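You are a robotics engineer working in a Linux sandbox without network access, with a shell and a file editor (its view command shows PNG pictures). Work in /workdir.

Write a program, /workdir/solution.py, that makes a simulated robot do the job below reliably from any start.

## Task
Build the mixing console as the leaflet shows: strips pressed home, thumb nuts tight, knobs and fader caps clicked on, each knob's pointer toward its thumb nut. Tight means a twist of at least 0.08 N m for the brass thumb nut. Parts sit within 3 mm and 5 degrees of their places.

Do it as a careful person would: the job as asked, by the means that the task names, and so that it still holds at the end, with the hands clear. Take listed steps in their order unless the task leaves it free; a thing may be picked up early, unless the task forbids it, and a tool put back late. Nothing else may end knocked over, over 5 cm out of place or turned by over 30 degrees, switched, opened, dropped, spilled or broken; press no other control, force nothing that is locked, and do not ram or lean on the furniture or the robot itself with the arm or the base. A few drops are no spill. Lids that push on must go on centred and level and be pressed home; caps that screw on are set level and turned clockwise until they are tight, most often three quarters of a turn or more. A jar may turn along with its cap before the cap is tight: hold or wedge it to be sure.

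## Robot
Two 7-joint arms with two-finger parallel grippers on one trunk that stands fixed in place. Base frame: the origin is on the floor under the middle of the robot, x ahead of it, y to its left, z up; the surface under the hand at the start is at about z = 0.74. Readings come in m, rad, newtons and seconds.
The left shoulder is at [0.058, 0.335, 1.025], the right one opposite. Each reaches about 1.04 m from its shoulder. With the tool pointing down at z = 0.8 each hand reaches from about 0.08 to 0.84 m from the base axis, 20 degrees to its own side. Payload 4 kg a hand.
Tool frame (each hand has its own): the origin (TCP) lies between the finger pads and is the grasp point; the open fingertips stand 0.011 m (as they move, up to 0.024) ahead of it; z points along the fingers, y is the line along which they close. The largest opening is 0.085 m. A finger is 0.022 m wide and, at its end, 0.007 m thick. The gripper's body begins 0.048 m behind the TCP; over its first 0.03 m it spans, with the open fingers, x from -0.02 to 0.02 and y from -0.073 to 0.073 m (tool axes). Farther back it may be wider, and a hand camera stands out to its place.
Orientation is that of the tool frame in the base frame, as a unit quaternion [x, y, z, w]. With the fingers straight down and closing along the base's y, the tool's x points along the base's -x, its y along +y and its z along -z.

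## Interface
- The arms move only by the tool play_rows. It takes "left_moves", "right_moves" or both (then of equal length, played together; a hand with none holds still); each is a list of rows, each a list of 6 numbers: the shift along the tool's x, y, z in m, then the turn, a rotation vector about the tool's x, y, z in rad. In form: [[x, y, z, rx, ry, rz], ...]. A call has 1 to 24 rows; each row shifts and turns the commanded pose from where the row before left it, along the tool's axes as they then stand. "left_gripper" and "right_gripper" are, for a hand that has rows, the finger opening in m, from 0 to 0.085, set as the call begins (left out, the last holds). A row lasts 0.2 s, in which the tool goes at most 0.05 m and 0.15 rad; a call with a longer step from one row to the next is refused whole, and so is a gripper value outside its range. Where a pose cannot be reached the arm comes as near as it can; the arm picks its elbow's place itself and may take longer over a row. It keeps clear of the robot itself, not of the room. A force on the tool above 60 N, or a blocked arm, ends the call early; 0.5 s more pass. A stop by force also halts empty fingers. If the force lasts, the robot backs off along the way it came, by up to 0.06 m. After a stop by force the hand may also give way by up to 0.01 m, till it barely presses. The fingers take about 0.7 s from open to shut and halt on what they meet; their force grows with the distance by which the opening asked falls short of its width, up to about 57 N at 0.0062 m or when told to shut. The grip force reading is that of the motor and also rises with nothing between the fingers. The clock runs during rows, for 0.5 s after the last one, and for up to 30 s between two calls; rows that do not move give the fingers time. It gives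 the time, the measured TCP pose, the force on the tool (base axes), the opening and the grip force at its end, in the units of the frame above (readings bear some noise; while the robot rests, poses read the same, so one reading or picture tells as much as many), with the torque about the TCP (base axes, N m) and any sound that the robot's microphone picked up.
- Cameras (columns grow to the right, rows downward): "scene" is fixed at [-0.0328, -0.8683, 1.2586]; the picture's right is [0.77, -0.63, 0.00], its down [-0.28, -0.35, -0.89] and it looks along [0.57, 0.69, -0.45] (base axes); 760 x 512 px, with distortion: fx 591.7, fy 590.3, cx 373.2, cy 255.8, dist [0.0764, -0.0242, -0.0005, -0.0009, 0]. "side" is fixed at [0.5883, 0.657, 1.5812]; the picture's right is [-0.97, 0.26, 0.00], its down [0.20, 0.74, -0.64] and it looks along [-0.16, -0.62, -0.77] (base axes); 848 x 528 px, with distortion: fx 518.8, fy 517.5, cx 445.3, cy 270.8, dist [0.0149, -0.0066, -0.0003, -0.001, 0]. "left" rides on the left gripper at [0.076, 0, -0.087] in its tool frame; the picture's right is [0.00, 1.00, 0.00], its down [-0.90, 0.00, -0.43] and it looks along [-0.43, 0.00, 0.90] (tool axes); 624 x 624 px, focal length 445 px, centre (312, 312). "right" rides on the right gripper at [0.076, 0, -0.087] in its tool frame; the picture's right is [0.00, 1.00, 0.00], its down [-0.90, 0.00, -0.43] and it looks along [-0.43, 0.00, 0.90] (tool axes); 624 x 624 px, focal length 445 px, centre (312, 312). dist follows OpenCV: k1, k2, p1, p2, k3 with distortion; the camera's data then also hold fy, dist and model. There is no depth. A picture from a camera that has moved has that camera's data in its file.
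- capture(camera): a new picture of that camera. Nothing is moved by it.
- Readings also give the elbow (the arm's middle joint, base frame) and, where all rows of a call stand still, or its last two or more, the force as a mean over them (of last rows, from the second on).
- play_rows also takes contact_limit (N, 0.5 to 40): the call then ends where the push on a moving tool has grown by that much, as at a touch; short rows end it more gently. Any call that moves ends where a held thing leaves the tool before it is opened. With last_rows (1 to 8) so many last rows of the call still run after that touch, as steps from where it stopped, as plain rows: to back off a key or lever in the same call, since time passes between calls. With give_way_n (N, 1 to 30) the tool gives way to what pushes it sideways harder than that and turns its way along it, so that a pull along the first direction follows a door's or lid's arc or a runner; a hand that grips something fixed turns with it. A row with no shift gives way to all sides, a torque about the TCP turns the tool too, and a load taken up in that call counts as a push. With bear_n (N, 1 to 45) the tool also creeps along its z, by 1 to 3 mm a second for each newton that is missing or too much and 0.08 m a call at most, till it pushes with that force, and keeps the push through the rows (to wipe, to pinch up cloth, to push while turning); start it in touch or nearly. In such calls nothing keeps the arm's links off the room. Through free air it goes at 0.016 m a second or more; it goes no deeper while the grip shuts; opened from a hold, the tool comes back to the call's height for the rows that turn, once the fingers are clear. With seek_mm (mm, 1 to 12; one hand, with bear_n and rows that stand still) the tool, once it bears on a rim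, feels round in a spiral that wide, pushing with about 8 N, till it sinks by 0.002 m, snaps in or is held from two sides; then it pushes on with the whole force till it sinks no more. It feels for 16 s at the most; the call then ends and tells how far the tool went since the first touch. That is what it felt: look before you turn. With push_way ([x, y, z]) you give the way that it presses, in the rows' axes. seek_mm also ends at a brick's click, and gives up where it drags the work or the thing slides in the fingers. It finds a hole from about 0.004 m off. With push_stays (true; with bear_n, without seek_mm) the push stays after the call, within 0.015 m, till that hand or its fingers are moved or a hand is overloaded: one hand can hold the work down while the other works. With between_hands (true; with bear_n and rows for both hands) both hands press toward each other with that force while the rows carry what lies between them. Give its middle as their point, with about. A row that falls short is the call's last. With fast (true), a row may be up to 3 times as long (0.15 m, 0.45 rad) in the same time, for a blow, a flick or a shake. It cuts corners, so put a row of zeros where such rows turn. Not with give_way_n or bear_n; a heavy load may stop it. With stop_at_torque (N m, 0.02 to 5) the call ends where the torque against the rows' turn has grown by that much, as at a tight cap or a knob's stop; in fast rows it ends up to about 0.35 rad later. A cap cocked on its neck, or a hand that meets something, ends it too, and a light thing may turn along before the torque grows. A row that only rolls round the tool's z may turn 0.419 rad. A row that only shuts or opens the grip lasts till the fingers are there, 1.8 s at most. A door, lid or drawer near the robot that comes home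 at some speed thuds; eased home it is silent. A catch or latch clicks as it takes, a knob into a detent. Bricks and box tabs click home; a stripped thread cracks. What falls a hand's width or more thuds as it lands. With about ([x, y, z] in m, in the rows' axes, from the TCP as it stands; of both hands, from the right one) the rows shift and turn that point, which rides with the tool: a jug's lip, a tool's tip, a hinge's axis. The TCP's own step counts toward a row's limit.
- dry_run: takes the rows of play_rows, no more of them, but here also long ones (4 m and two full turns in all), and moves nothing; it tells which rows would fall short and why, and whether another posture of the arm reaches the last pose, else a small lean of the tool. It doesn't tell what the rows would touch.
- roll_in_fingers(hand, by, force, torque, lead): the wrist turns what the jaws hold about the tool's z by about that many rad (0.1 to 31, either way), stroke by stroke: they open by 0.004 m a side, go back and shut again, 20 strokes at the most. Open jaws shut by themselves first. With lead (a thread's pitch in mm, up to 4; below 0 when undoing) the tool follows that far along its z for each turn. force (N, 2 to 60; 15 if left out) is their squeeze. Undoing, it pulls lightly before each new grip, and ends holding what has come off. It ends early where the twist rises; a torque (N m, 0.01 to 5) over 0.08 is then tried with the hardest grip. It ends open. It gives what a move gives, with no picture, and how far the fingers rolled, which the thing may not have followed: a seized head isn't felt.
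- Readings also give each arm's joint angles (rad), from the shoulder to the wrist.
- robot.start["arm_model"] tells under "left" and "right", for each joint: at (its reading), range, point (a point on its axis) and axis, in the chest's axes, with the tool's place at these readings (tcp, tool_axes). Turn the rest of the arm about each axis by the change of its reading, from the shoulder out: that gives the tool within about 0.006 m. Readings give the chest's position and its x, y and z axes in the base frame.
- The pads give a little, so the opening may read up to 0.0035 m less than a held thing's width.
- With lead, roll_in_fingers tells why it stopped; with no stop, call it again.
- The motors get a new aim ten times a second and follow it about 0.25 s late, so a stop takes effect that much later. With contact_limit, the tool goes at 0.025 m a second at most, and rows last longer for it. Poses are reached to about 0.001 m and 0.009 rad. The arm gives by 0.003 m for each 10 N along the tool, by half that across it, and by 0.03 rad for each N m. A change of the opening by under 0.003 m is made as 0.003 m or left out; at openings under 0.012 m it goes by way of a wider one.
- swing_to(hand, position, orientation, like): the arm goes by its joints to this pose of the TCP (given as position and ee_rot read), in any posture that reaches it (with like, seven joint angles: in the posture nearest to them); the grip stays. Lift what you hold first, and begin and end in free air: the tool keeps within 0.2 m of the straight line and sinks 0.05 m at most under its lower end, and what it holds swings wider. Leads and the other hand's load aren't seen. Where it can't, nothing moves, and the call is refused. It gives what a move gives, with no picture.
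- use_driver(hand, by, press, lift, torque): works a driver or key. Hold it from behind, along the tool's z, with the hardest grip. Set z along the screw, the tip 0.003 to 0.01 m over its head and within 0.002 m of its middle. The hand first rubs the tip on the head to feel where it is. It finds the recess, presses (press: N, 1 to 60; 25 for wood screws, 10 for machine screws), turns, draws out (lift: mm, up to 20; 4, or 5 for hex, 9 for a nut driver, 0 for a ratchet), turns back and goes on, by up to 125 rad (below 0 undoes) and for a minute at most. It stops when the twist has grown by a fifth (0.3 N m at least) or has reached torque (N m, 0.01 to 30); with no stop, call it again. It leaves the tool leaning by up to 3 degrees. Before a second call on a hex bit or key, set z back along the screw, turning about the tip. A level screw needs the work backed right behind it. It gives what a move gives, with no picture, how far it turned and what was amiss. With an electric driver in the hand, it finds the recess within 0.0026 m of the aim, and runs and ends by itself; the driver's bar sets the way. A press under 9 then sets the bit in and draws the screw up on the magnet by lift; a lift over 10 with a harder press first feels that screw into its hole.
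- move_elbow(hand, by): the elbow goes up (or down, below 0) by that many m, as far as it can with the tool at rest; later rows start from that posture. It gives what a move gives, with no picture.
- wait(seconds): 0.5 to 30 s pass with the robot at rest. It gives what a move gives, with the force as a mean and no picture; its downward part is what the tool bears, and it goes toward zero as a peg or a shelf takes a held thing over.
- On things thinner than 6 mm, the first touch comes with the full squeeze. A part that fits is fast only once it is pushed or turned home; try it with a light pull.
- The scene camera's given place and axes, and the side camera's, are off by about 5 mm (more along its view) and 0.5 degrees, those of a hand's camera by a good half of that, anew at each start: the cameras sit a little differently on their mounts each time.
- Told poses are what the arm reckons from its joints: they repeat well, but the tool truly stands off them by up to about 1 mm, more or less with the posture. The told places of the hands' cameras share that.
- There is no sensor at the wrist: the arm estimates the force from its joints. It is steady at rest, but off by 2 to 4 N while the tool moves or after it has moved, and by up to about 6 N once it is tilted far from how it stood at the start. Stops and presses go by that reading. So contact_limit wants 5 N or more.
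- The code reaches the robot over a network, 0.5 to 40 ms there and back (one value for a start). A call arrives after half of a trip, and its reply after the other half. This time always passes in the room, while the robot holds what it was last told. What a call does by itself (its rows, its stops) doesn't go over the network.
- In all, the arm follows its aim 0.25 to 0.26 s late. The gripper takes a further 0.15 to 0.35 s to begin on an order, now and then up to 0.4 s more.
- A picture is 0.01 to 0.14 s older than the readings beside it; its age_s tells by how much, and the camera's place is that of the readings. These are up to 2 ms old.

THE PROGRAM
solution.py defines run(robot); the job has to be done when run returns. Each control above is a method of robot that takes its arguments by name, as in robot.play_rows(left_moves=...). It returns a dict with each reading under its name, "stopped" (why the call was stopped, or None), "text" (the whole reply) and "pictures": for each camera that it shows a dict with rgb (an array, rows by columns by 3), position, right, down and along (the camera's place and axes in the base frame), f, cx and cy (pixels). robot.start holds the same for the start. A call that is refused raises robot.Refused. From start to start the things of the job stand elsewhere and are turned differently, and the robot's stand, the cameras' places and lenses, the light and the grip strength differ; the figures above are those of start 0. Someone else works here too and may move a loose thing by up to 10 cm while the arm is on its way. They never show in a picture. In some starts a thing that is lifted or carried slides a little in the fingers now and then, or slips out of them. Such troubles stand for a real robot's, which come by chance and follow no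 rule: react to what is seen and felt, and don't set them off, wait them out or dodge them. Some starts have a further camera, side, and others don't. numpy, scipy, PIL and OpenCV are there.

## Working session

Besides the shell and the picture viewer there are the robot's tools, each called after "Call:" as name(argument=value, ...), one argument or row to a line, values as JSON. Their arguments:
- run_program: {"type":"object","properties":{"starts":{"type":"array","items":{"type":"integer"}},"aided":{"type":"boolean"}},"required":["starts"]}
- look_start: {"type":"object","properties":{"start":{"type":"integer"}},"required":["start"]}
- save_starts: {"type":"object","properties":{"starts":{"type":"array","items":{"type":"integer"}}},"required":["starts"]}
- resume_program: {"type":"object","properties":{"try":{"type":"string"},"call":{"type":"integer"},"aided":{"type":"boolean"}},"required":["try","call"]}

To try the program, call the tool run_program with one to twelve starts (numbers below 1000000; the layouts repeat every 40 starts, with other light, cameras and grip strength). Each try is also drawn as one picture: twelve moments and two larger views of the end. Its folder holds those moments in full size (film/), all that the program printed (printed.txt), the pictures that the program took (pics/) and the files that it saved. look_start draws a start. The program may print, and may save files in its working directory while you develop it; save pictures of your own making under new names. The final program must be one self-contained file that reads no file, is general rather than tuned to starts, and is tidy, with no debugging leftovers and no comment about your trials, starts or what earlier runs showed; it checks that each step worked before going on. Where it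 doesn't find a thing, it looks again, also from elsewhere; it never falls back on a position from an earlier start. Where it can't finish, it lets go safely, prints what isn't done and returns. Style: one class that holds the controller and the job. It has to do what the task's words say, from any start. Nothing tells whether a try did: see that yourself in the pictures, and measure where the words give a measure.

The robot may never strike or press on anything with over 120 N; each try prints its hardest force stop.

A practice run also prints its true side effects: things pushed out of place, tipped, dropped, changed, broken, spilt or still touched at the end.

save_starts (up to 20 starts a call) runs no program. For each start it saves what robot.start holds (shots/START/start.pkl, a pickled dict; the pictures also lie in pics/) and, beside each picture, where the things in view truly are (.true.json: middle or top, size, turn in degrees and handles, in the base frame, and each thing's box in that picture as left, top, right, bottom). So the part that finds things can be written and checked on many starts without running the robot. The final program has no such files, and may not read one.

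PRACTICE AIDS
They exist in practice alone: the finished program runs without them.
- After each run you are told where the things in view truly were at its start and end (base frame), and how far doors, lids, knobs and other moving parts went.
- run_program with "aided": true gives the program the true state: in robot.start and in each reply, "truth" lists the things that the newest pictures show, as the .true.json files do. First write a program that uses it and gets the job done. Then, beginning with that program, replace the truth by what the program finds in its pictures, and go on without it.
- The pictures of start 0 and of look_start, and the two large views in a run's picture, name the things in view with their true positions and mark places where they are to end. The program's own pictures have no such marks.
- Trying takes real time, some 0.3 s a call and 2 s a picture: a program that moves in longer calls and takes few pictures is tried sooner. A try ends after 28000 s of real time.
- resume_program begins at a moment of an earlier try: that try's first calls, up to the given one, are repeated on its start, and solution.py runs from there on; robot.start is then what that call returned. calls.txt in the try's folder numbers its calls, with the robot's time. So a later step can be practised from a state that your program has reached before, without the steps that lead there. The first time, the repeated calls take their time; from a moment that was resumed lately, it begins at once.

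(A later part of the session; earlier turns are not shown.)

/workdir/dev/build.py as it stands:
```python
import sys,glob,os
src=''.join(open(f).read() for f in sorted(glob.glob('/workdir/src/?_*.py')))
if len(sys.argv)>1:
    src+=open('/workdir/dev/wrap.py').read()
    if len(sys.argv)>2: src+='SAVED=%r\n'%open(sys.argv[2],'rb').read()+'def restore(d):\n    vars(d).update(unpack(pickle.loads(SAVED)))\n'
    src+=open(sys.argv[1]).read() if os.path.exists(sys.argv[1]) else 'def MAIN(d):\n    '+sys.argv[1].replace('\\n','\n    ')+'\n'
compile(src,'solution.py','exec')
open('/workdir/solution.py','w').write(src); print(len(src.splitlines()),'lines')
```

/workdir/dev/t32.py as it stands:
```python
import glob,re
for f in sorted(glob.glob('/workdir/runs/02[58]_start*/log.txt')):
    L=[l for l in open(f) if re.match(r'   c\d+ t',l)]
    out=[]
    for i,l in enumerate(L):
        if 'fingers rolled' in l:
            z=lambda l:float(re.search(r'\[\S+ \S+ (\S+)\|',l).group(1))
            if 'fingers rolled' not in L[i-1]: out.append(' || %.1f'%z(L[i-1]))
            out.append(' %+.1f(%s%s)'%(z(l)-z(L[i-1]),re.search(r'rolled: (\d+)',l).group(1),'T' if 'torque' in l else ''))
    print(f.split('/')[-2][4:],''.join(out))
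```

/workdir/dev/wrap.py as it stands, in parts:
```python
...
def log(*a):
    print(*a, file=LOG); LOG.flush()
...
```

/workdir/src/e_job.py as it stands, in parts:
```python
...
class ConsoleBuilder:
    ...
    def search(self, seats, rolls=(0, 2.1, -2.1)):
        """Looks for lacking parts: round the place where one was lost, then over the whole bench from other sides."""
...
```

```bash
cd /workdir && sed -i 's/02\[58\]_start/029_start/' dev/t32.py && python3 - <<'EOF'
import glob,re
for f in sorted(glob.glob('/workdir/runs/029_start*/log.txt')):
    L=[l for l in open(f) if re.match(r'   c\d+ t',l)]
    z=lambda l:float(re.search(r'\[\S+ \S+ (\S+)\|',l).group(1))
    print(f.split('/')[-2],' '.join('%.1f>%.1f(%s%s)'%(z(L[i-1]),z(l),re.search(r'rolled: (\d+)',l).group(1),'T) |' if 'torque' in l else '') for i,l in enumerate(L) if 'fingers rolled' in l))
EOF
grep -B6 -A16 "TWIST" runs/029_start39/log.txt | cut -c1-150; python3 dev/t24.py runs/029_start* | tail -8
```

```text
029_start237 829.1>826.6(14) 826.6>825.2(15) 827.1>825.2(7T) |) 828.1>826.0(16) 826.1>823.6(15) 826.6>825.5(4T) |) 829.2>827.5(17) 826.2>824.9(15) 827.1>827.2(4T) |) 828.7>826.3(15) 826.5>825.2(15) 825.7>826.4(6T) |)
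029_start326 829.5>830.7(15) 826.2>827.7(15) 827.0>827.8(6T) |) 829.0>826.7(17) 826.7>824.9(15) 826.7>826.0(4T) |) 829.5>828.3(16) 825.8>825.4(15) 826.5>825.8(5T) |) 831.1>832.6(15) 827.1>828.6(15) 826.4>826.7(6T) |)
029_start39 828.7>826.3(15) 827.6>825.0(15) 826.8>825.5(6T) |) 828.9>827.8(14) 826.2>823.8(15) 826.8>825.6(7T) |) 829.6>826.8(14) 826.4>824.2(12) 827.4>825.8(10T) |) 829.1>826.6(14) 826.7>825.3(15) 826.4>825.4(7T) |)
029_start802 827.6>825.8(16) 826.4>824.5(15) 826.4>826.3(5T) |) 828.3>825.7(15) 826.7>824.8(15) 826.2>825.4(6T) |) 833.0>830.5(13) 826.1>823.4(15) 826.4>825.0(8T) |) 829.1>825.6(13) 826.4>824.8(15) 826.8>825.6(8T) |)
   c439 t1336 r n1  [480.0 17.8 823.6|-166.2 t0.4] w24.3 [ 0.7 -0.2  2. ] q0.6,0.8,-0.1 r0.49/0.45 
   c440 t1337 r n1  [478.8 16.5 864.5|-166.2 t0.2] w24.3 [-1.   0.9  0.5] q0.6,0.7,-0.1 r0.49/0.46 
   c441 PIC v062 check_seat
      fit console [-0.2  0.1  0.2  0.  -0.   0.6] 1729 0.75
      fit strip [ 0.1 -0.1  0.  -0.  -0.   0.5] 284 0.89
      fit small knob [ -0.1   0.1   0.1  -0.   -0.  -37.8] 114 0.96
 TWIST 3.4
   c442 t1339 r n1  [482.4 18.6 846.4|-164.1 t0.1] w24.3 [-0.3 -0.2  1.5] q0.6,0.8,-0.1 r0.46/0.42 
   c443 t1340 r n1  [480.6 17.7 846.1|-164.3 t0.1] w24.3 [ 0.5 -1.   0.8] q0.6,0.8,-0.1 r0.46/0.42 
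   c444 t1341 r n1  [480.6 17.7 846.2|-164.3 t0.1] w24.3 [ 0.1 -1.   1.1] q0.6,0.8,-0.1 r0.46/0.42 
   c445 t1342 r n6 L [481.7 17.9 823.5|-164.3 t0.4] w24.3 [ 0.4 -1.7  1.6] q0.6,0.8,-0.1 r0.46/0.41 
   c446 t1344 r n1  [481.6 18.3 823.5|-163.8 t0.4] w15.3 [ 0.1 -0.2  1.5] q0.6,0.8,-0.1 r0.46/0.41 
   c447 t1345 r n1  [481.5 18.3 823.5|-160.5 t0.4] w15.3 [-0.1  0.7  1.6] q0.6,0.8,-0.1 r0.41/0.35 
   c448 t1347 r n1  [481.5 18.1 823.5|-160.5 t0.4] w24.0 [-0.1 -0.3  0.9] q0.6,0.8,-0.1 r0.41/0.35 
   c449 t1348 r n1  [481.0 17.0 868.9|-160.5 t0.4] w24.0 [ 0.1 -0.5  0.3] q0.6,0.7,-0.1 r0.40/0.35 
   c450 PIC v063 check_seat
      fit console [-0.  -0.  -0.2  0.  -0.  -0.4] 1808 0.78
      fit strip [ 0.1 -0.1  0.  -0.   0.   0.8] 274 0.89
      fit small knob [-0.1  0.   0.1  0.   0.  -9.2] 115 0.97
== bring small knob green call 450 real 1478
 pick small knob [444.5 -297.0 740.0|6.0 t0.0] right tool [444.5 -297.0 768.1|-99.0 t0.0] rest None
   c451 t1352 r n10  [444.6 -297.1 838.1|-98.9 t0.2] w27.9 [-0.7 -1.2  1. ] q-0.2,0.5,-0.4 r-1.01/-1.32 
   c452 PIC v064 examine
--
   c471 t1375 r n1  [479.8 -24.1 823.4|167.1 t0.2] w23.1 [-0.8 -0.1  1.4] q0.7,0.7,0.1 r0.80/0.86 
   c472 t1376 r n1  [480.9 -23.9 865.0|167.1 t0.3] w23.1 [-0.4  1.1  0.7] q0.7,0.7,0.1 r0.81/0.86 
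   c473 PIC v066 check_seat
      fit console [-0.   0.   0.2 -0.  -0.  -0.3] 1798 0.73
      fit strip [ 0.1 -0.   0.   0.  -0.  -1.6] 185 0.60
      fit small knob [ 0.  -0.1  0.1  0.   0.  63.9] 111 0.94
 TWIST -3.6
   c474 t1378 r n1  [481.3 -24.5 846.6|165.6 t0.1] w23.1 [-0.5 -1.3  0.5] q0.7,0.7,0.1 r0.82/0.89 
   c475 t1379 r n1  [481.6 -23.7 846.1|165.6 t0.1] w23.1 [-1.4 -1.2  0.7] q0.7,0.7,0.1 r0.82/0.89 
   c476 t1380 r n1  [482.2 -24.5 845.8|166.2 t0.3] w23.1 [-0.7 -0.4  1.8] q0.7,0.7,0.1 r0.81/0.87 
   c477 t1381 r n6 L [482.0 -24.8 824.4|165.5 t0.3] w23.1 [-0.1 -1.1  0.9] q0.7,0.7,0.1 r0.82/0.89 
   c478 t1383 r n1  [482.1 -24.4 824.5|165.5 t0.3] w15.3 [0.2 0.2 1.4] q0.7,0.7,0.1 r0.82/0.89 
   c479 t1383 r n1  [482.1 -24.5 824.5|161.9 t0.3] w15.3 [0.2 0.8 1.9] q0.7,0.7,0.1 r0.88/0.95 
   c480 t1384 r n1  [482.1 -24.5 824.5|161.9 t0.3] w24.0 [0.2 0.3 1.7] q0.7,0.7,0.1 r0.88/0.95 
   c481 t1385 r n1  [480.7 -24.4 868.9|161.9 t0.4] w24.0 [-0.8  1.3  0.7] q0.7,0.7,0.1 r0.88/0.96 
   c482 PIC v067 check_seat
      fit console [ 0.1 -0.2  0.   0.  -0.   0.8] 1821 0.74
      fit strip [ 0.1  0.   0.   0.   0.  -1.1] 171 0.55
      fit small knob [-0.  -0.1  0.1  0.   0.   0.7] 110 0.93
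== bring small knob blue call 482 real 1526
 pick small knob [386.2 -465.7 740.0|57.0 t0.0] right tool [386.2 -465.7 768.1|117.0 t0.0] rest None
   c483 t1391 r n13  [388.2 -464.8 836.9|117.0 t0.3] w28.5 [-0.3 -0.5  0.9] q-0.1,0.4,0.3 r0.45/0.72 
   c484 PIC v068 examine
('part', 'up', 30) picks 1 misgrips 0 replans 0
('strip', 'lie', 30) picks 4 misgrips 0 replans 0
('strip', 'lie', 45) picks 2 misgrips 0 replans 0
('strip', 'up', 0) picks 18 misgrips 1 replans 0
1 16 meas sd 0.65 true sd 0.58 diff mean 0.10 sd 0.53 max 1.0
0 15 meas sd 1.48 true sd 1.50 diff mean 0.15 sd 0.79 max 1.7
-2.2 -3.0 False yellow runs/029_start39 062
3.7 3.0 False green runs/029_start39 066
```

View /workdir/runs/029_start39/film.png

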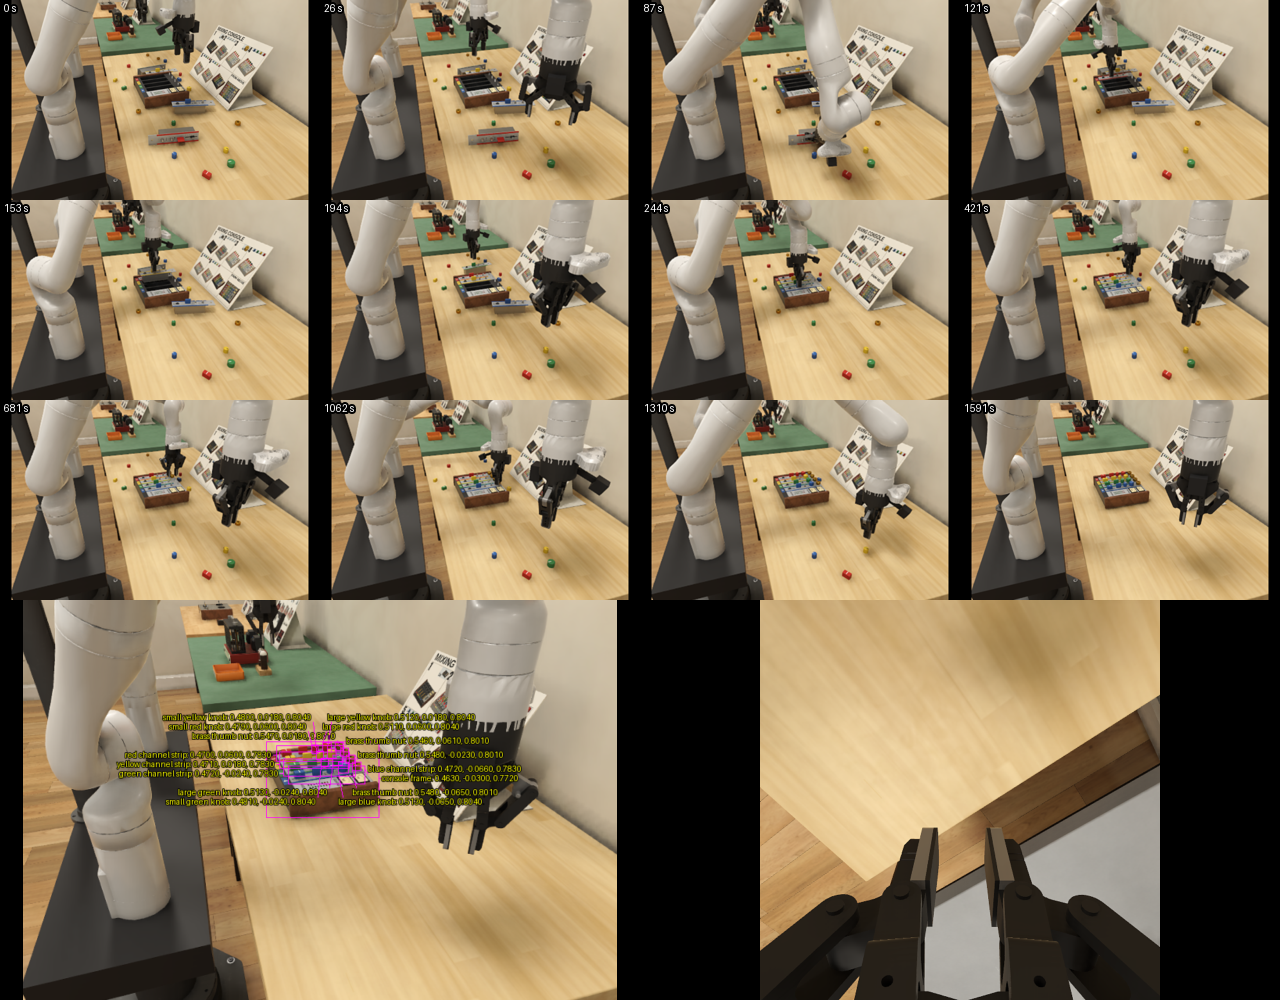

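```bash
cd /workdir && python3 dev/build.py && cp solution.py dev/solution_030.py && awk 'length>120' solution.py | wc -l && (python3 -m pyflakes solution.py 2>&1 | head) ; grep -nE "open\(|pickle|truth|start [0-9]" solution.py
```

```text
2008 lines
0
python3.13: No module named pyflakes
```

Call:
run_program(
  starts=[1001,1047,1094,1140,1183,1226,1275,1289,1358,1372,1417,1473],
)

```text
start 1001: the program ran to its end; ended at 1611 s after 676 calls; force stops 0; side effects: none; picture: runs/030_start1001/film.png
truly, at the start (base frame, m): console frame middle [0.607, -0.031, 0.772], turned -1.0 degrees; red channel strip middle [0.633, -0.235, 0.772], turned -91.0 degrees; yellow channel strip middle [0.689, 0.117, 0.772], turned -87.0 degrees; green channel strip middle [0.61, 0.23, 0.76], turned -86.0 degrees; blue channel strip middle [0.479, -0.349, 0.76], turned 108.0 degrees; brass thumb nut middle [0.841, -0.262, 0.747], turned -128.0 degrees; brass thumb nut middle [0.638, -0.353, 0.747], turned -69.0 degrees; brass thumb nut middle [0.702, 0.367, 0.747], turned -139.0 degrees; brass thumb nut middle [0.77, 0.234, 0.747], turned -174.0 degrees; large red knob middle [0.811, 0.434, 0.749], turned -153.0 degrees; large yellow knob middle [0.693, -0.178, 0.749], turned -151.0 degrees; large green knob middle [0.853, -0.392, 0.749], turned 15.0 degrees; large blue knob middle [0.553, 0.125, 0.749], turned 4.0 degrees; small red knob middle [0.38, 0.13, 0.749], turned -19.0 degrees; small yellow knob middle [0.763, -0.224, 0.749], turned 1.0 degrees; small green knob middle [0.698, -0.292, 0.749], turned 85.0 degrees
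truly, at the end (base frame, m): console frame middle [0.607, -0.031, 0.772], turned -1.0 degrees; red channel strip middle [0.517, -0.021, 0.783], turned 0.0 degrees; yellow channel strip middle [0.56, -0.022, 0.783], turned -1.0 degrees; green channel strip middle [0.601, -0.023, 0.783], turned 0.0 degrees; blue channel strip middle [0.643, -0.023, 0.783], turned 0.0 degrees; brass thumb nut middle [0.519, 0.055, 0.801], turned -122.0 degrees; brass thumb nut middle [0.645, 0.053, 0.801], turned -65.0 degrees; brass thumb nut middle [0.603, 0.053, 0.801], turned -139.0 degrees; brass thumb nut middle [0.561, 0.054, 0.801], turned -175.0 degrees; large red knob middle [0.518, 0.02, 0.804], turned 0.0 degrees; large yellow knob middle [0.56, 0.019, 0.804], turned -2.0 degrees; large green knob middle [0.602, 0.018, 0.804], turned -1.0 degrees; large blue knob middle [0.644, 0.018, 0.804], turned -1.0 degrees; small red knob middle [0.518, -0.012, 0.804], turned -1.0 degrees; small yellow knob middle [0.56, -0.013, 0.804], turned 1.0 degrees; small green knob middle [0.602, -0.014, 0.804], turned -1.0 degrees
The console is built.

start 1047: the program ran to its end; ended at 1737 s after 718 calls; force stops 0; side effects: none; picture: runs/030_start1047/film.png
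truly, at the start (base frame, m): console frame middle [0.479, 0.058, 0.772], turned -88.0 degrees; red channel strip middle [0.36, -0.413, 0.76], turned 152.0 degrees; yellow channel strip middle [0.513, 0.233, 0.772], turned -87.0 degrees; green channel strip middle [0.569, 0.324, 0.76], turned 78.0 degrees; blue channel strip middle [0.524, -0.131, 0.772], turned -89.0 degrees; brass thumb nut middle [0.517, -0.32, 0.747], turned -174.0 degrees; brass thumb nut middle [0.477, -0.256, 0.747], turned -147.0 degrees; brass thumb nut middle [0.577, 0.568, 0.747], turned 98.0 degrees; brass thumb nut middle [0.58, 0.457, 0.747], turned -99.0 degrees; large red knob middle [0.279, 0.425, 0.749], turned -14.0 degrees; large yellow knob middle [0.64, -0.314, 0.749], turned -79.0 degrees; large green knob middle [0.331, -0.034, 0.749], turned -176.0 degrees; large blue knob middle [0.321, 0.202, 0.749], turned 2.0 degrees; small red knob middle [0.548, 0.53, 0.749], turned -85.0 degrees; small yellow knob middle [0.589, -0.329, 0.749], turned -162.0 degrees; small green knob middle [0.63, -0.081, 0.749], turned -87.0 degrees
truly, at the end (base frame, m): console frame middle [0.479, 0.058, 0.772], turned -88.0 degrees; red channel strip middle [0.484, 0.148, 0.783], turned -88.0 degrees; yellow channel strip middle [0.486, 0.106, 0.783], turned -88.0 degrees; green channel strip middle [0.487, 0.064, 0.783], turned -88.0 degrees; blue channel strip middle [0.489, 0.022, 0.783], turned -88.0 degrees; brass thumb nut middle [0.563, 0.067, 0.801], turned 83.0 degrees; brass thumb nut middle [0.56, 0.151, 0.801], turned 127.0 degrees; brass thumb nut middle [0.565, 0.025, 0.801], turned 14.0 degrees; brass thumb nut middle [0.561, 0.109, 0.801], turned 174.0 degrees; large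 red knob middle [0.525, 0.149, 0.804], turned -88.0 degrees; large yellow knob middle [0.527, 0.108, 0.804], turned -88.0 degrees; large green knob middle [0.528, 0.066, 0.804], turned -88.0 degrees; large blue knob middle [0.53, 0.024, 0.804], turned -88.0 degrees; small red knob middle [0.493, 0.148, 0.804], turned -89.0 degrees; small yellow knob middle [0.495, 0.106, 0.804], turned -89.0 degrees; small green knob middle [0.496, 0.064, 0.804], turned -88.0 degrees
yellow strip: the strip has slipped
thumb nut of the green strip: the nut has slipped
red large knob: the large knob has slipped
blue cap: the cap has slipped
The console is built.

start 1094: the program ran to its end; ended at 1626 s after 670 calls; force stops 0; side effects: none; picture: runs/030_start1094/film.png
truly, at the start (base frame, m): console frame middle [0.686, 0.01, 0.772], turned 3.0 degrees; red channel strip middle [0.725, -0.242, 0.772], turned -90.0 degrees; yellow channel strip middle [0.625, 0.177, 0.772], turned -79.0 degrees; green channel strip middle [0.739, 0.262, 0.772], turned -93.0 degrees; blue channel strip middle [0.673, -0.163, 0.76], turned -83.0 degrees; brass thumb nut middle [0.514, -0.291, 0.747], turned -103.0 degrees; brass thumb nut middle [0.856, -0.286, 0.747], turned -172.0 degrees; brass thumb nut middle [0.575, 0.444, 0.747], turned -34.0 degrees; brass thumb nut middle [0.802, 0.182, 0.747], turned -48.0 degrees; large red knob middle [0.748, 0.424, 0.749], turned -24.0 degrees; large yellow knob middle [0.714, -0.458, 0.749], turned -84.0 degrees; large green knob middle [0.551, -0.358, 0.749], turned -43.0 degrees; large blue knob middle [0.487, 0.219, 0.749], turned -168.0 degrees; small red knob middle [0.476, 0.285, 0.749], turned -167.0 degrees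; small yellow knob middle [0.808, -0.357, 0.749], turned 141.0 degrees; small green knob middle [0.788, -0.414, 0.749], turned 179.0 degrees
truly, at the end (base frame, m): console frame middle [0.652, -0.004, 0.772], turned 4.0 degrees; red channel strip middle [0.561, -0.001, 0.783], turned 4.0 degrees; yellow channel strip middle [0.603, 0.002, 0.783], turned 4.0 degrees; green channel strip middle [0.645, 0.004, 0.783], turned 4.0 degrees; blue channel strip middle [0.687, 0.007, 0.783], turned 4.0 degrees; brass thumb nut middle [0.598, 0.078, 0.801], turned -97.0 degrees; brass thumb nut middle [0.682, 0.083, 0.801], turned -164.0 degrees; brass thumb nut middle [0.64, 0.08, 0.801], turned -32.0 degrees; brass thumb nut middle [0.556, 0.075, 0.801], turned -40.0 degrees; large red knob middle [0.558, 0.04, 0.804], turned 3.0 degrees; large yellow knob middle [0.6, 0.043, 0.804], turned 3.0 degrees; large green knob middle [0.642, 0.045, 0.804], turned 3.0 degrees; large blue knob middle [0.684, 0.048, 0.804], turned 4.0 degrees; small red knob middle [0.561, 0.008, 0.804], turned 3.0 degrees; small yellow knob middle [0.602, 0.011, 0.804], turned 4.0 degrees; small green knob middle [0.645, 0.013, 0.804], turned 2.0 degrees
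The console is built.

start 1140: the program ran to its end; ended at 1719 s after 729 calls; force stops 0; side effects: none; picture: runs/030_start1140/film.png
truly, at the start (base frame, m): console frame middle [0.633, -0.034, 0.772], turned -88.0 degrees; red channel strip middle [0.677, -0.345, 0.76], turned -88.0 degrees; yellow channel strip middle [0.674, 0.152, 0.772], turned -103.0 degrees; green channel strip middle [0.916, 0.211, 0.76], turned 142.0 degrees; blue channel strip middle [0.632, -0.231, 0.76], turned 89.0 degrees; brass thumb nut middle [0.499, -0.169, 0.747], turned -86.0 degrees; brass thumb nut middle [0.936, -0.387, 0.747], turned 38.0 degrees; brass thumb nut middle [0.559, 0.483, 0.747], turned -129.0 degrees; brass thumb nut middle [0.805, 0.459, 0.747], turned -104.0 degrees; large red knob middle [0.773, 0.393, 0.749], turned -151.0 degrees; large yellow knob middle [0.576, -0.583, 0.749], turned 138.0 degrees; large green knob middle [0.477, -0.359, 0.749], turned 30.0 degrees; large blue knob middle [0.465, 0.183, 0.749], turned 108.0 degrees; small red knob middle [0.515, 0.294, 0.749], turned -115.0 degrees; small yellow knob middle [0.844, -0.385, 0.749], turned 94.0 degrees; small green knob middle [0.601, -0.486, 0.749], turned 60.0 degrees
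truly, at the end (base frame, m): console frame middle [0.607, -0.041, 0.772], turned -84.0 degrees; red channel strip middle [0.606, 0.05, 0.783], turned -84.0 degrees; yellow channel strip middle [0.611, 0.008, 0.783], turned -84.0 degrees; green channel strip middle [0.615, -0.034, 0.783], turned -84.0 degrees; blue channel strip middle [0.62, -0.076, 0.783], turned -84.0 degrees; brass thumb nut middle [0.682, 0.058, 0.801], turned -167.0 degrees; brass thumb nut middle [0.691, -0.026, 0.801], turned -43.0 degrees; brass thumb nut middle [0.695, -0.067, 0.801], turned 148.0 degrees; brass thumb nut middle [0.686, 0.016, 0.801], turned 170.0 degrees; large red knob middle [0.647, 0.054, 0.804], turned -84.0 degrees; large yellow knob middle [0.651, 0.012, 0.804], turned -85.0 degrees; large green knob middle [0.656, -0.029, 0.804], turned -83.0 degrees; large blue knob middle [0.66, -0.071, 0.804], turned -84.0 degrees; small red knob middle [0.615, 0.051, 0.804], turned -83.0 degrees; small yellow knob middle [0.619, 0.009, 0.804], turned -83.0 degrees; small green knob middle [0.624, -0.033, 0.804], turned -84.0 degrees
The console is built.

start 1183: the program ran to its end; ended at 8429 s after 2915 calls; force stops 0; side effects: none; picture: runs/030_start1183/film.png
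truly, at the start (base frame, m): console frame middle [0.655, -0.086, 0.772], turned -93.0 degrees; red channel strip middle [0.62, -0.349, 0.772], turned -91.0 degrees; yellow channel strip middle [0.603, 0.106, 0.772], turned -91.0 degrees; green channel strip middle [0.632, 0.22, 0.76], turned -93.0 degrees; blue channel strip middle [0.624, -0.284, 0.772], turned -93.0 degrees; brass thumb nut middle [0.681, -0.558, 0.747], turned 165.0 degrees; brass thumb nut middle [0.646, -0.611, 0.747], turned -54.0 degrees; brass thumb nut middle [0.387, 0.152, 0.747], turned -131.0 degrees; brass thumb nut middle [0.84, 0.221, 0.747], turned 117.0 degrees; large red knob middle [0.467, 0.079, 0.749], turned 120.0 degrees; large yellow knob middle [0.72, -0.511, 0.749], turned 46.0 degrees; large green knob middle [0.578, -0.423, 0.749], turned -155.0 degrees; large blue knob middle [0.689, 0.319, 0.749], turned 118.0 degrees; small red knob middle [0.519, 0.35, 0.749], turned -52.0 degrees; small yellow knob middle [0.62, -0.514, 0.749], turned -104.0 degrees; small green knob middle [0.464, -0.252, 0.749], turned -171.0 degrees
truly, at the end (base frame, m): console frame middle [0.623, -0.095, 0.772], turned -82.0 degrees; red channel strip middle [0.619, -0.005, 0.783], turned -82.0 degrees; yellow channel strip middle [0.625, -0.047, 0.783], turned -82.0 degrees; green channel strip middle [0.631, -0.088, 0.783], turned -82.0 degrees; blue channel strip middle [0.637, -0.13, 0.783], turned -83.0 degrees; brass thumb nut middle [0.712, -0.119, 0.801], turned 84.0 degrees; brass thumb nut middle [0.503, -0.644, 0.747], turned -55.0 degrees; brass thumb nut middle [0.706, -0.078, 0.801], turned 146.0 degrees; brass thumb nut middle [0.701, -0.036, 0.801], turned 34.0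 degrees; large red knob middle [0.467, 0.079, 0.749], turned 120.0 degrees; large yellow knob middle [0.72, -0.511, 0.749], turned 46.0 degrees; large green knob middle [0.578, -0.423, 0.749], turned -155.0 degrees; large blue knob middle [0.689, 0.319, 0.749], turned 118.0 degrees; small red knob middle [0.519, 0.35, 0.749], turned -52.0 degrees; small yellow knob middle [0.62, -0.514, 0.749], turned -104.0 degrees; small green knob middle [0.464, -0.252, 0.749], turned -171.0 degrees
thumb nut of the red strip: it could not be picked up
thumb nut of the red strip: it could not be picked up
thumb nut of the red strip: it could not be picked up
thumb nut of the red strip: it could not be picked up
thumb nut of the red strip: it could not be picked up
thumb nut of the red strip: it could not be picked up
thumb nut of the red strip: it could not be picked up
thumb nut of the red strip: it could not be picked up
Not done: thumb nut of the red strip, red large knob, yellow large knob, green large knob, blue large knob, red small knob, yellow small knob, green small knob, blue small knob, red cap, yellow cap, green cap, blue cap

start 1226: the program ran to its end; ended at 1531 s after 647 calls; force stops 0; side effects: none; picture: runs/030_start1226/film.png
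truly, at the start (base frame, m): console frame middle [0.525, 0.064, 0.772], turned 90.0 degrees; red channel strip middle [0.539, -0.192, 0.76], turned 98.0 degrees; yellow channel strip middle [0.532, 0.232, 0.772], turned -89.0 degrees; green channel strip middle [0.378, 0.343, 0.76], turned 3.0 degrees; blue channel strip middle [0.578, -0.099, 0.772], turned -90.0 degrees; brass thumb nut middle [0.567, -0.455, 0.747], turned 87.0 degrees; brass thumb nut middle [0.617, -0.376, 0.747], turned -99.0 degrees; brass thumb nut middle [0.768, 0.452, 0.747], turned -134.0 degrees; brass thumb nut middle [0.582, 0.379, 0.747], turned -175.0 degrees; large red knob middle [0.646, 0.349, 0.749], turned 83.0 degrees; large yellow knob middle [0.63, -0.277, 0.749], turned 165.0 degrees; large green knob middle [0.717, -0.34, 0.749], turned 54.0 degrees; large blue knob middle [0.476, 0.481, 0.749], turned 137.0 degrees; small red knob middle [0.656, 0.239, 0.749], turned 154.0 degrees; small yellow knob middle [0.404, -0.396, 0.749], turned -49.0 degrees; small green knob middle [0.714, -0.187, 0.749], turned -180.0 degrees
truly, at the end (base frame, m): console frame middle [0.524, 0.064, 0.772], turned 90.0 degrees; red channel strip middle [0.516, -0.026, 0.783], turned 90.0 degrees; yellow channel strip middle [0.516, 0.016, 0.783], turned 90.0 degrees; green channel strip middle [0.516, 0.058, 0.783], turned 90.0 degrees; blue channel strip middle [0.516, 0.1, 0.783], turned 90.0 degrees; brass thumb nut middle [0.44, 0.058, 0.801], turned -178.0 degrees; brass thumb nut middle [0.44, 0.016, 0.801], turned -8.0 degrees; brass thumb nut middle [0.44, 0.1, 0.801], turned -46.0 degrees; brass thumb nut middle [0.44, -0.026, 0.801], turned -89.0 degrees; large red knob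 middle [0.475, -0.026, 0.804], turned 91.0 degrees; large yellow knob middle [0.475, 0.016, 0.804], turned 91.0 degrees; large green knob middle [0.475, 0.058, 0.804], turned 91.0 degrees; large blue knob middle [0.475, 0.1, 0.804], turned 90.0 degrees; small red knob middle [0.507, -0.026, 0.804], turned 90.0 degrees; small yellow knob middle [0.507, 0.016, 0.804], turned 91.0 degrees; small green knob middle [0.507, 0.058, 0.804], turned 89.0 degrees
The console is built.

start 1275: the program ran to its end; ended at 1690 s after 706 calls; force stops 0; side effects: none; picture: runs/030_start1275/film.png
truly, at the start (base frame, m): console frame middle [0.619, 0.006, 0.772], turned -86.0 degrees; red channel strip middle [0.515, -0.255, 0.76], turned 86.0 degrees; yellow channel strip middle [0.628, 0.178, 0.772], turned -90.0 degrees; green channel strip middle [0.633, 0.267, 0.772], turned -86.0 degrees; blue channel strip middle [0.626, -0.166, 0.772], turned -91.0 degrees; brass thumb nut middle [0.686, -0.329, 0.747], turned -130.0 degrees; brass thumb nut middle [0.794, -0.277, 0.747], turned 12.0 degrees; brass thumb nut middle [0.81, 0.244, 0.747], turned -141.0 degrees; brass thumb nut middle [0.7, 0.39, 0.747], turned 37.0 degrees; large red knob middle [0.649, 0.526, 0.749], turned -142.0 degrees; large yellow knob middle [0.526, -0.37, 0.749], turned -39.0 degrees; large green knob middle [0.823, -0.39, 0.749], turned -11.0 degrees; large blue knob middle [0.444, 0.24, 0.749], turned 31.0 degrees; small red knob middle [0.4, 0.312, 0.749], turned -108.0 degrees; small yellow knob middle [0.635, -0.468, 0.749], turned -29.0 degrees; small green knob middle [0.624, -0.422, 0.749], turned 131.0 degrees
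truly, at the end (base frame, m): console frame middle [0.606, 0.004, 0.772], turned -86.0 degrees; red channel strip middle [0.608, 0.094, 0.783], turned -86.0 degrees; yellow channel strip middle [0.611, 0.052, 0.783], turned -86.0 degrees; green channel strip middle [0.614, 0.011, 0.783], turned -86.0 degrees; blue channel strip middle [0.616, -0.031, 0.783], turned -86.0 degrees; brass thumb nut middle [0.684, 0.1, 0.801], turned 144.0 degrees; brass thumb nut middle [0.692, -0.026, 0.801], turned -72.0 degrees; brass thumb nut middle [0.687, 0.058, 0.801], turned 170.0 degrees; brass thumb nut middle [0.689, 0.016, 0.801], turned -47.0 degrees; large red knob middle [0.649, 0.097, 0.804], turned -86.0 degrees; large yellow knob middle [0.652, 0.055, 0.804], turned -86.0 degrees; large green knob middle [0.654, 0.013, 0.804], turned -86.0 degrees; large blue knob middle [0.657, -0.028, 0.804], turned -86.0 degrees; small red knob middle [0.617, 0.095, 0.804], turned -85.0 degrees; small yellow knob middle [0.62, 0.053, 0.804], turned -85.0 degrees; small green knob middle [0.623, 0.011, 0.804], turned -88.0 degrees
thumb nut of the yellow strip: the nut has slipped
thumb nut of the yellow strip: the nut has slipped
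The console is built.

start 1289: the program ran to its end; ended at 2143 s after 983 calls; force stops 0; side effects: none; picture: runs/030_start1289/film.png
truly, at the start (base frame, m): console frame middle [0.542, 0.071, 0.772], turned -90.0 degrees; red channel strip middle [0.572, -0.216, 0.772], turned -95.0 degrees; yellow channel strip middle [0.558, 0.246, 0.772], turned -87.0 degrees; green channel strip middle [0.564, 0.312, 0.772], turned -88.0 degrees; blue channel strip middle [0.605, -0.125, 0.772], turned -83.0 degrees; brass thumb nut middle [0.718, -0.276, 0.747], turned -34.0 degrees; brass thumb nut middle [0.358, -0.218, 0.747], turned 9.0 degrees; brass thumb nut middle [0.695, 0.342, 0.747], turned 131.0 degrees; brass thumb nut middle [0.698, 0.496, 0.747], turned -176.0 degrees; large red knob middle [0.475, 0.39, 0.749], turned -120.0 degrees; large yellow knob middle [0.748, -0.388, 0.749], turned -80.0 degrees; large green knob middle [0.429, -0.472, 0.749], turned 84.0 degrees; large blue knob middle [0.639, 0.478, 0.749], turned 110.0 degrees; small red knob middle [0.558, 0.369, 0.749], turned 35.0 degrees; small yellow knob middle [0.593, -0.392, 0.749], turned 154.0 degrees; small green knob middle [0.682, 0.046, 0.749], turned -87.0 degrees
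truly, at the end (base frame, m): console frame middle [0.542, 0.071, 0.772], turned -89.0 degrees; red channel strip middle [0.55, 0.161, 0.783], turned -89.0 degrees; yellow channel strip middle [0.55, 0.119, 0.783], turned -89.0 degrees; green channel strip middle [0.551, 0.077, 0.783], turned -89.0 degrees; blue channel strip middle [0.551, 0.035, 0.783], turned -90.0 degrees; brass thumb nut middle [0.627, 0.036, 0.801], turned -122.0 degrees; brass thumb nut middle [0.626, 0.162, 0.801], turned -79.0 degrees; brass thumb nut middle [0.626, 0.12, 0.801], turned 41.0 degrees; brass thumb nut middle [0.627, 0.078, 0.801], turned 98.0 degrees; large red knob middle [0.591, 0.161, 0.804], turned -90.0 degrees; large yellow knob middle [0.591, 0.12, 0.804], turned -89.0 degrees; large green knob middle [0.592, 0.078, 0.804], turned -90.0 degrees; large blue knob middle [0.592, 0.035, 0.804], turned -90.0 degrees; small red knob middle [0.559, 0.161, 0.804], turned -89.0 degrees; small yellow knob middle [0.559, 0.119, 0.804], turned -89.0 degrees; small green knob middle [0.56, 0.077, 0.804], turned -87.0 degrees
red strip: the strip has slipped
green strip: the strip does not go on
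the hand did not get to where it was sent
blue small knob: the small knob did not go home
yellow cap: the cap has slipped
yellow cap: the cap has slipped
green cap: the cap has slipped
The console is built.

start 1358: the program ran to its end; ended at 1605 s after 646 calls; force stops 0; side effects: none; picture: runs/030_start1358/film.png
truly, at the start (base frame, m): console frame middle [0.534, -0.086, 0.772], turned -90.0 degrees; red channel strip middle [0.603, -0.324, 0.76], turned 91.0 degrees; yellow channel strip middle [0.594, 0.09, 0.772], turned -87.0 degrees; green channel strip middle [0.58, 0.203, 0.772], turned -94.0 degrees; blue channel strip middle [0.553, -0.258, 0.772], turned -95.0 degrees; brass thumb nut middle [0.796, -0.449, 0.747], turned 88.0 degrees; brass thumb nut middle [0.531, -0.443, 0.747], turned 57.0 degrees; brass thumb nut middle [0.462, 0.451, 0.747], turned 17.0 degrees; brass thumb nut middle [0.564, 0.259, 0.747], turned 149.0 degrees; large red knob middle [0.396, 0.402, 0.749], turned -85.0 degrees; large yellow knob middle [0.612, -0.4, 0.749], turned -138.0 degrees; large green knob middle [0.759, -0.419, 0.749], turned 3.0 degrees; large blue knob middle [0.488, 0.3, 0.749], turned 93.0 degrees; small red knob middle [0.362, 0.028, 0.749], turned 175.0 degrees; small yellow knob middle [0.673, -0.146, 0.749], turned -6.0 degrees; small green knob middle [0.541, -0.55, 0.749], turned 79.0 degrees
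truly, at the end (base frame, m): console frame middle [0.534, -0.086, 0.772], turned -90.0 degrees; red channel strip middle [0.543, 0.004, 0.783], turned -91.0 degrees; yellow channel strip middle [0.543, -0.038, 0.783], turned -91.0 degrees; green channel strip middle [0.542, -0.08, 0.783], turned -90.0 degrees; blue channel strip middle [0.542, -0.122, 0.783], turned -91.0 degrees; brass thumb nut middle [0.618, -0.081, 0.801], turned -1.0 degrees; brass thumb nut middle [0.619, 0.003, 0.801], turned -33.0 degrees; brass thumb nut middle [0.618, -0.123, 0.801], turned -71.0 degrees; brass thumb nut middle [0.619, -0.039, 0.801], turned 59.0 degrees; large red knob middle [0.584, 0.004, 0.804], turned -89.0 degrees; large yellow knob middle [0.584, -0.038, 0.804], turned -91.0 degrees; large green knob middle [0.583, -0.08, 0.804], turned -90.0 degrees; large blue knob middle [0.583, -0.123, 0.804], turned -90.0 degrees; small red knob middle [0.552, 0.004, 0.804], turned -90.0 degrees; small yellow knob middle [0.552, -0.038, 0.804], turned -91.0 degrees; small green knob middle [0.551, -0.08, 0.804], turned -91.0 degrees
yellow strip: the strip has slipped
The console is built.

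start 1372: the program ran to its end; ended at 1598 s after 651 calls; force stops 0; side effects: none; picture: runs/030_start1372/film.png
truly, at the start (base frame, m): console frame middle [0.542, 0.01, 0.772], turned -90.0 degrees; red channel strip middle [0.605, -0.25, 0.772], turned -97.0 degrees; yellow channel strip middle [0.493, 0.191, 0.772], turned -79.0 degrees; green channel strip middle [0.697, 0.294, 0.76], turned -164.0 degrees; blue channel strip middle [0.52, -0.164, 0.76], turned -81.0 degrees; brass thumb nut middle [0.556, -0.423, 0.747], turned 6.0 degrees; brass thumb nut middle [0.639, -0.324, 0.747], turned 19.0 degrees; brass thumb nut middle [0.488, 0.527, 0.747], turned -159.0 degrees; brass thumb nut middle [0.362, 0.257, 0.747], turned -79.0 degrees; large red knob middle [0.547, 0.456, 0.749], turned 24.0 degrees; large yellow knob middle [0.604, -0.456, 0.749], turned 176.0 degrees; large green knob middle [0.389, -0.476, 0.749], turned -50.0 degrees; large blue knob middle [0.518, 0.324, 0.749], turned 44.0 degrees; small red knob middle [0.466, 0.285, 0.749], turned 22.0 degrees; small yellow knob middle [0.487, -0.369, 0.749], turned -61.0 degrees; small green knob middle [0.692, -0.125, 0.749], turned -129.0 degrees
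truly, at the end (base frame, m): console frame middle [0.542, 0.01, 0.772], turned -90.0 degrees; red channel strip middle [0.55, 0.1, 0.783], turned -90.0 degrees; yellow channel strip middle [0.55, 0.058, 0.783], turned -90.0 degrees; green channel strip middle [0.55, 0.016, 0.783], turned -90.0 degrees; blue channel strip middle [0.55, -0.026, 0.783], turned -90.0 degrees; brass thumb nut middle [0.626, 0.016, 0.801], turned -78.0 degrees; brass thumb nut middle [0.626, 0.1, 0.801], turned -71.0 degrees; brass thumb nut middle [0.626, -0.026, 0.801], turned 114.0 degrees; brass thumb nut middle [0.626, 0.058, 0.801], turned -168.0 degrees; large red knob middle [0.591, 0.1, 0.804], turned -89.0 degrees; large yellow knob middle [0.591, 0.058, 0.804], turned -90.0 degrees; large green knob middle [0.591, 0.015, 0.804], turned -90.0 degrees; large blue knob middle [0.591, -0.027, 0.804], turned -89.0 degrees; small red knob middle [0.559, 0.1, 0.804], turned -89.0 degrees; small yellow knob middle [0.559, 0.058, 0.804], turned -90.0 degrees; small green knob middle [0.559, 0.016, 0.804], turned -91.0 degrees
The console is built.

start 1417: the program ran to its end; ended at 1506 s after 593 calls; force stops 0; side effects: none; picture: runs/030_start1417/film.png
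truly, at the start (base frame, m): console frame middle [0.513, 0.11, 0.772], turned 8.0 degrees; red channel strip middle [0.65, -0.132, 0.772], turned -94.0 degrees; yellow channel strip middle [0.637, 0.296, 0.772], turned -91.0 degrees; green channel strip middle [0.615, 0.373, 0.772], turned -93.0 degrees; blue channel strip middle [0.7, -0.05, 0.772], turned -90.0 degrees; brass thumb nut middle [0.736, 0.133, 0.747], turned -40.0 degrees; brass thumb nut middle [0.623, -0.218, 0.747], turned 115.0 degrees; brass thumb nut middle [0.414, 0.47, 0.747], turned -23.0 degrees; brass thumb nut middle [0.498, 0.261, 0.747], turned 144.0 degrees; large red knob middle [0.71, 0.22, 0.749], turned -173.0 degrees; large yellow knob middle [0.517, -0.218, 0.749], turned 13.0 degrees; large green knob middle [0.554, -0.278, 0.749], turned -180.0 degrees; large blue knob middle [0.715, 0.482, 0.749], turned 40.0 degrees; small red knob middle [0.632, 0.566, 0.749], turned 174.0 degrees; small yellow knob middle [0.691, -0.336, 0.749], turned -179.0 degrees; small green knob middle [0.598, -0.354, 0.749], turned 133.0 degrees
truly, at the end (base frame, m): console frame middle [0.512, 0.11, 0.772], turned 8.0 degrees; red channel strip middle [0.422, 0.106, 0.783], turned 8.0 degrees; yellow channel strip middle [0.464, 0.112, 0.783], turned 9.0 degrees; green channel strip middle [0.505, 0.118, 0.783], turned 9.0 degrees; blue channel strip middle [0.547, 0.124, 0.783], turned 8.0 degrees; brass thumb nut middle [0.494, 0.193, 0.801], turned -29.0 degrees; brass thumb nut middle [0.536, 0.199, 0.801], turned 124.0 degrees; brass thumb nut middle [0.453, 0.187, 0.801], turned -11.0 degrees; brass thumb nut middle [0.411, 0.181, 0.801], turned 154.0 degrees; large red knob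 middle [0.416, 0.146, 0.804], turned 9.0 degrees; large yellow knob middle [0.458, 0.152, 0.804], turned 8.0 degrees; large green knob middle [0.499, 0.158, 0.804], turned 8.0 degrees; large blue knob middle [0.541, 0.164, 0.804], turned 9.0 degrees; small red knob middle [0.421, 0.115, 0.804], turned 8.0 degrees; small yellow knob middle [0.462, 0.121, 0.804], turned 9.0 degrees; small green knob middle [0.504, 0.127, 0.804], turned 8.0 degrees
The console is built.

start 1473: the program ran to its end; ended at 1541 s after 613 calls; force stops 0; side effects: none; picture: runs/030_start1473/film.png
truly, at the start (base frame, m): console frame middle [0.465, -0.011, 0.772], turned -3.0 degrees; red channel strip middle [0.778, -0.361, 0.76], turned -169.0 degrees; yellow channel strip middle [0.617, 0.146, 0.772], turned -94.0 degrees; green channel strip middle [0.415, 0.221, 0.76], turned -73.0 degrees; blue channel strip middle [0.463, -0.23, 0.76], turned -82.0 degrees; brass thumb nut middle [0.608, -0.479, 0.747], turned -6.0 degrees; brass thumb nut middle [0.471, -0.333, 0.747], turned -98.0 degrees; brass thumb nut middle [0.547, 0.479, 0.747], turned -177.0 degrees; brass thumb nut middle [0.604, 0.243, 0.747], turned -54.0 degrees; large red knob middle [0.355, 0.381, 0.749], turned 168.0 degrees; large yellow knob middle [0.505, -0.444, 0.749], turned 17.0 degrees; large green knob middle [0.549, -0.499, 0.749], turned 47.0 degrees; large blue knob middle [0.682, -0.031, 0.749], turned 74.0 degrees; small red knob middle [0.545, 0.412, 0.749], turned -10.0 degrees; small yellow knob middle [0.674, -0.207, 0.749], turned -79.0 degrees; small green knob middle [0.438, -0.535, 0.749], turned 26.0 degrees
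truly, at the end (base frame, m): console frame middle [0.465, -0.011, 0.772], turned -3.0 degrees; red channel strip middle [0.375, 0.002, 0.783], turned -2.0 degrees; yellow channel strip middle [0.417, 0.0, 0.783], turned -3.0 degrees; green channel strip middle [0.459, -0.002, 0.783], turned -3.0 degrees; blue channel strip middle [0.501, -0.004, 0.783], turned -3.0 degrees; brass thumb nut middle [0.505, 0.071, 0.801], turned -4.0 degrees; brass thumb nut middle [0.421, 0.076, 0.801], turned -98.0 degrees; brass thumb nut middle [0.463, 0.073, 0.801], turned -180.0 degrees; brass thumb nut middle [0.379, 0.078, 0.801], turned -57.0 degrees; large red knob middle [0.377, 0.043, 0.804], turned -3.0 degrees; large yellow knob middle [0.419, 0.041, 0.804], turned -3.0 degrees; large green knob middle [0.461, 0.039, 0.804], turned -3.0 degrees; large blue knob middle [0.503, 0.036, 0.804], turned -3.0 degrees; small red knob middle [0.375, 0.011, 0.804], turned -2.0 degrees; small yellow knob middle [0.418, 0.009, 0.804], turned -2.0 degrees; small green knob middle [0.46, 0.007, 0.804], turned -4.0 degrees
green strip: the strip has slipped
The console is built.
```

View /workdir/runs/030_start1183/film.png

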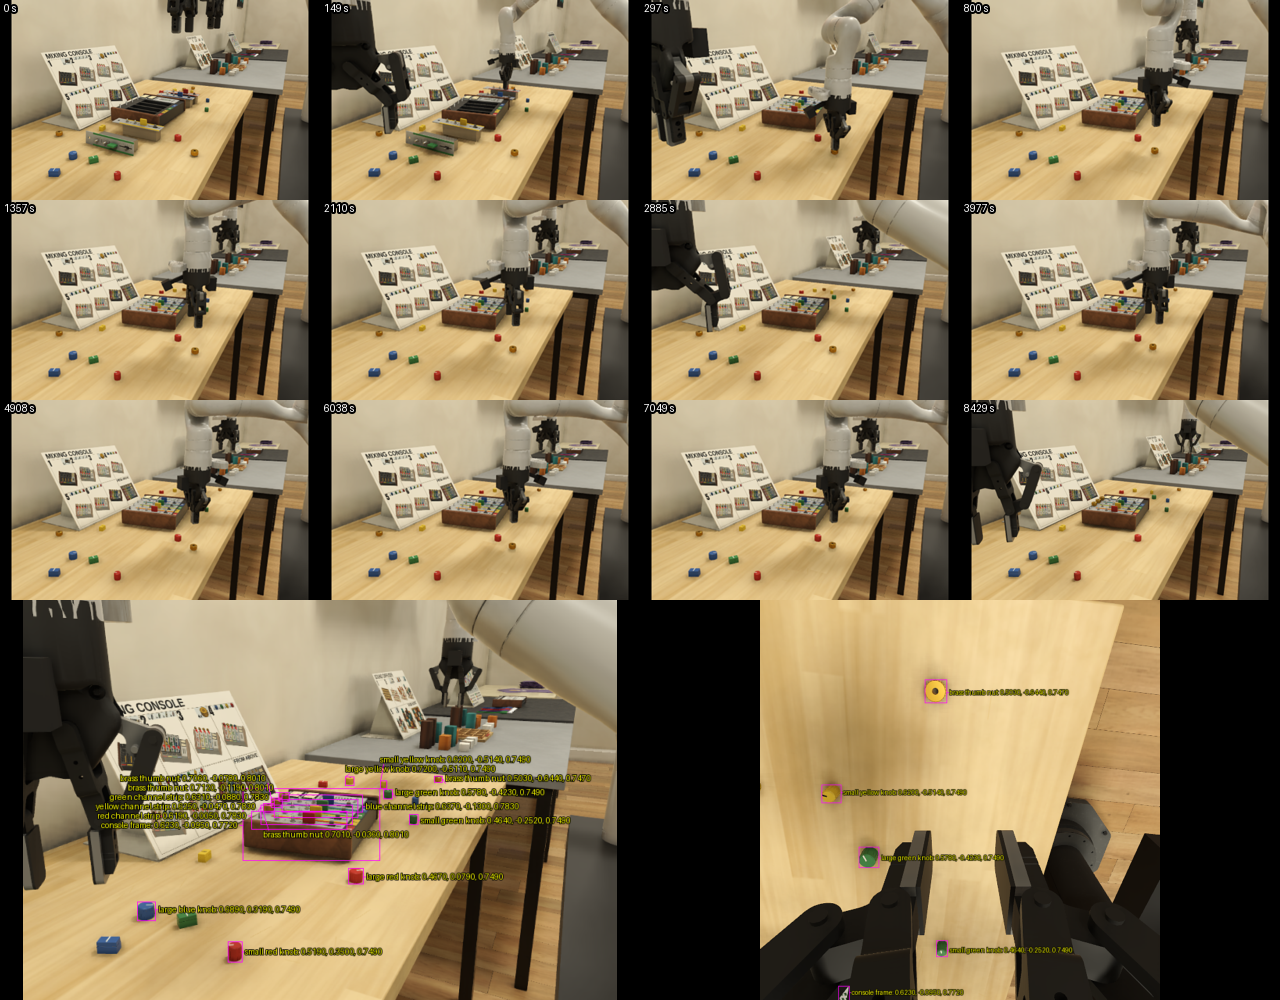

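```bash
cd /workdir/runs/030_start1183 && awk '{printf "%s:%s ", $1, substr($4,1,1)} NR==330{exit}' calls.txt; echo; ls pics | wc -l; ls pics | sed -n '1,6p;70,90p' | tr '\n' ' '; cat pics/$(ls pics | grep json | sed -n 40p) | head -c 900
```

```text
1:c 2:p 3:c 4:p 5:c 6:p 7:c 8:c 9:p 10:c 11:p 12:c 13:p 14:c 15:p 16:p 17:c 18:p 19:c 20:p 21:c 22:p 23:p 24:c 25:p 26:c 27:p 28:c 29:p 30:c 31:p 32:p 33:p 34:p 35:p 36:p 37:p 38:p 39:p 40:c 41:p 42:c 43:p 44:p 45:p 46:p 47:p 48:p 49:p 50:p 51:c 52:p 53:c 54:p 55:p 56:p 57:p 58:p 59:p 60:p 61:p 62:p 63:c 64:p 65:c 66:p 67:p 68:p 69:p 70:p 71:p 72:p 73:p 74:p 75:c 76:p 77:p 78:p 79:p 80:p 81:p 82:p 83:p 84:p 85:p 86:p 87:p 88:c 89:p 90:c 91:p 92:p 93:p 94:p 95:p 96:p 97:p 98:p 99:p 100:c 101:p 102:p 103:p 104:p 105:p 106:p 107:p 108:p 109:p 110:p 111:p 112:p 113:c 114:p 115:p 116:c 117:p 118:p 119:p 120:p 121:p 122:p 123:c 124:p 125:p 126:p 127:p 128:p 129:c 130:p 131:p 132:p 133:p 134:p 135:p 136:p 137:p 138:p 139:c 140:p 141:p 142:p 143:p 144:p 145:p 146:p 147:p 148:p 149:p 150:p 151:p 152:p 153:c 154:p 155:p 156:c 157:p 158:p 159:p 160:p 161:p 162:p 163:p 164:p 165:p 166:c 167:p 168:p 169:p 170:p 171:p 172:p 173:p 174:p 175:p 176:p 177:p 178:p 179:p 180:p 181:c 182:p 183:p 184:p 185:p 186:p 187:p 188:p 189:p 190:c 191:p 192:c 193:p 194:c 195:p 196:p 197:c 198:p 199:c 200:p 201:c 202:p 203:p 204:p 205:c 206:p 207:c 208:p 209:c 210:p 211:c 212:p 213:c 214:p 215:c 216:p 217:p 218:p 219:p 220:p 221:p 222:p 223:c 224:p 225:c 226:p 227:c 228:p 229:c 230:p 231:c 232:p 233:c 234:p 235:p 236:c 237:p 238:c 239:p 240:c 241:p 242:p 243:c 244:p 245:p 246:p 247:p 248:p 249:p 250:p 251:p 252:c 253:p 254:c 255:p 256:c 257:p 258:c 259:p 260:c 261:p 262:c 263:p 264:p 265:p 266:c 267:p 268:c 269:p 270:c 271:p 272:p 273:c 274:p 275:p 276:p 277:p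 278:p 279:p 280:p 281:p 282:c 283:p 284:c 285:p 286:c 287:p 288:c 289:p 290:c 291:p 292:c 293:p 294:c 295:p 296:c 297:p 298:c 299:p 300:p 301:s 302:p 303:p 304:c 305:p 306:c 307:p 308:c 309:p 310:p 311:p 312:p 313:p 314:p 315:p 316:c 317:p 318:c 319:p 320:c 321:p 322:c 323:p 324:c 325:p 326:c 327:p 328:p 329:p 330:c 
2008
000_left.json 000_left.png 000_right.json 000_right.png 000_scene.json 000_scene.png 1021_right.png 1024_left.json 1024_left.png 1026_left.json 1026_left.png 1028_left.json 1028_left.png 1037_left.json 1037_left.png 1040_left.json 1040_left.png 1042_left.json 1042_left.png 1044_left.json 1044_left.png 1046_left.json 1046_left.png 1048_left.json 1048_left.png 1052_right.json 1052_right.png {"position": [0.4731, 0.0837, 0.9329], "right": [-0.5181, -0.8554, 0.0009], "down": [-0.7715, 0.4677, 0.4315], "along": [-0.3695, 0.2228, -0.9021], "f": 444.9, "cx": 312.0, "cy": 312.0, "age_s": 0.048}
```

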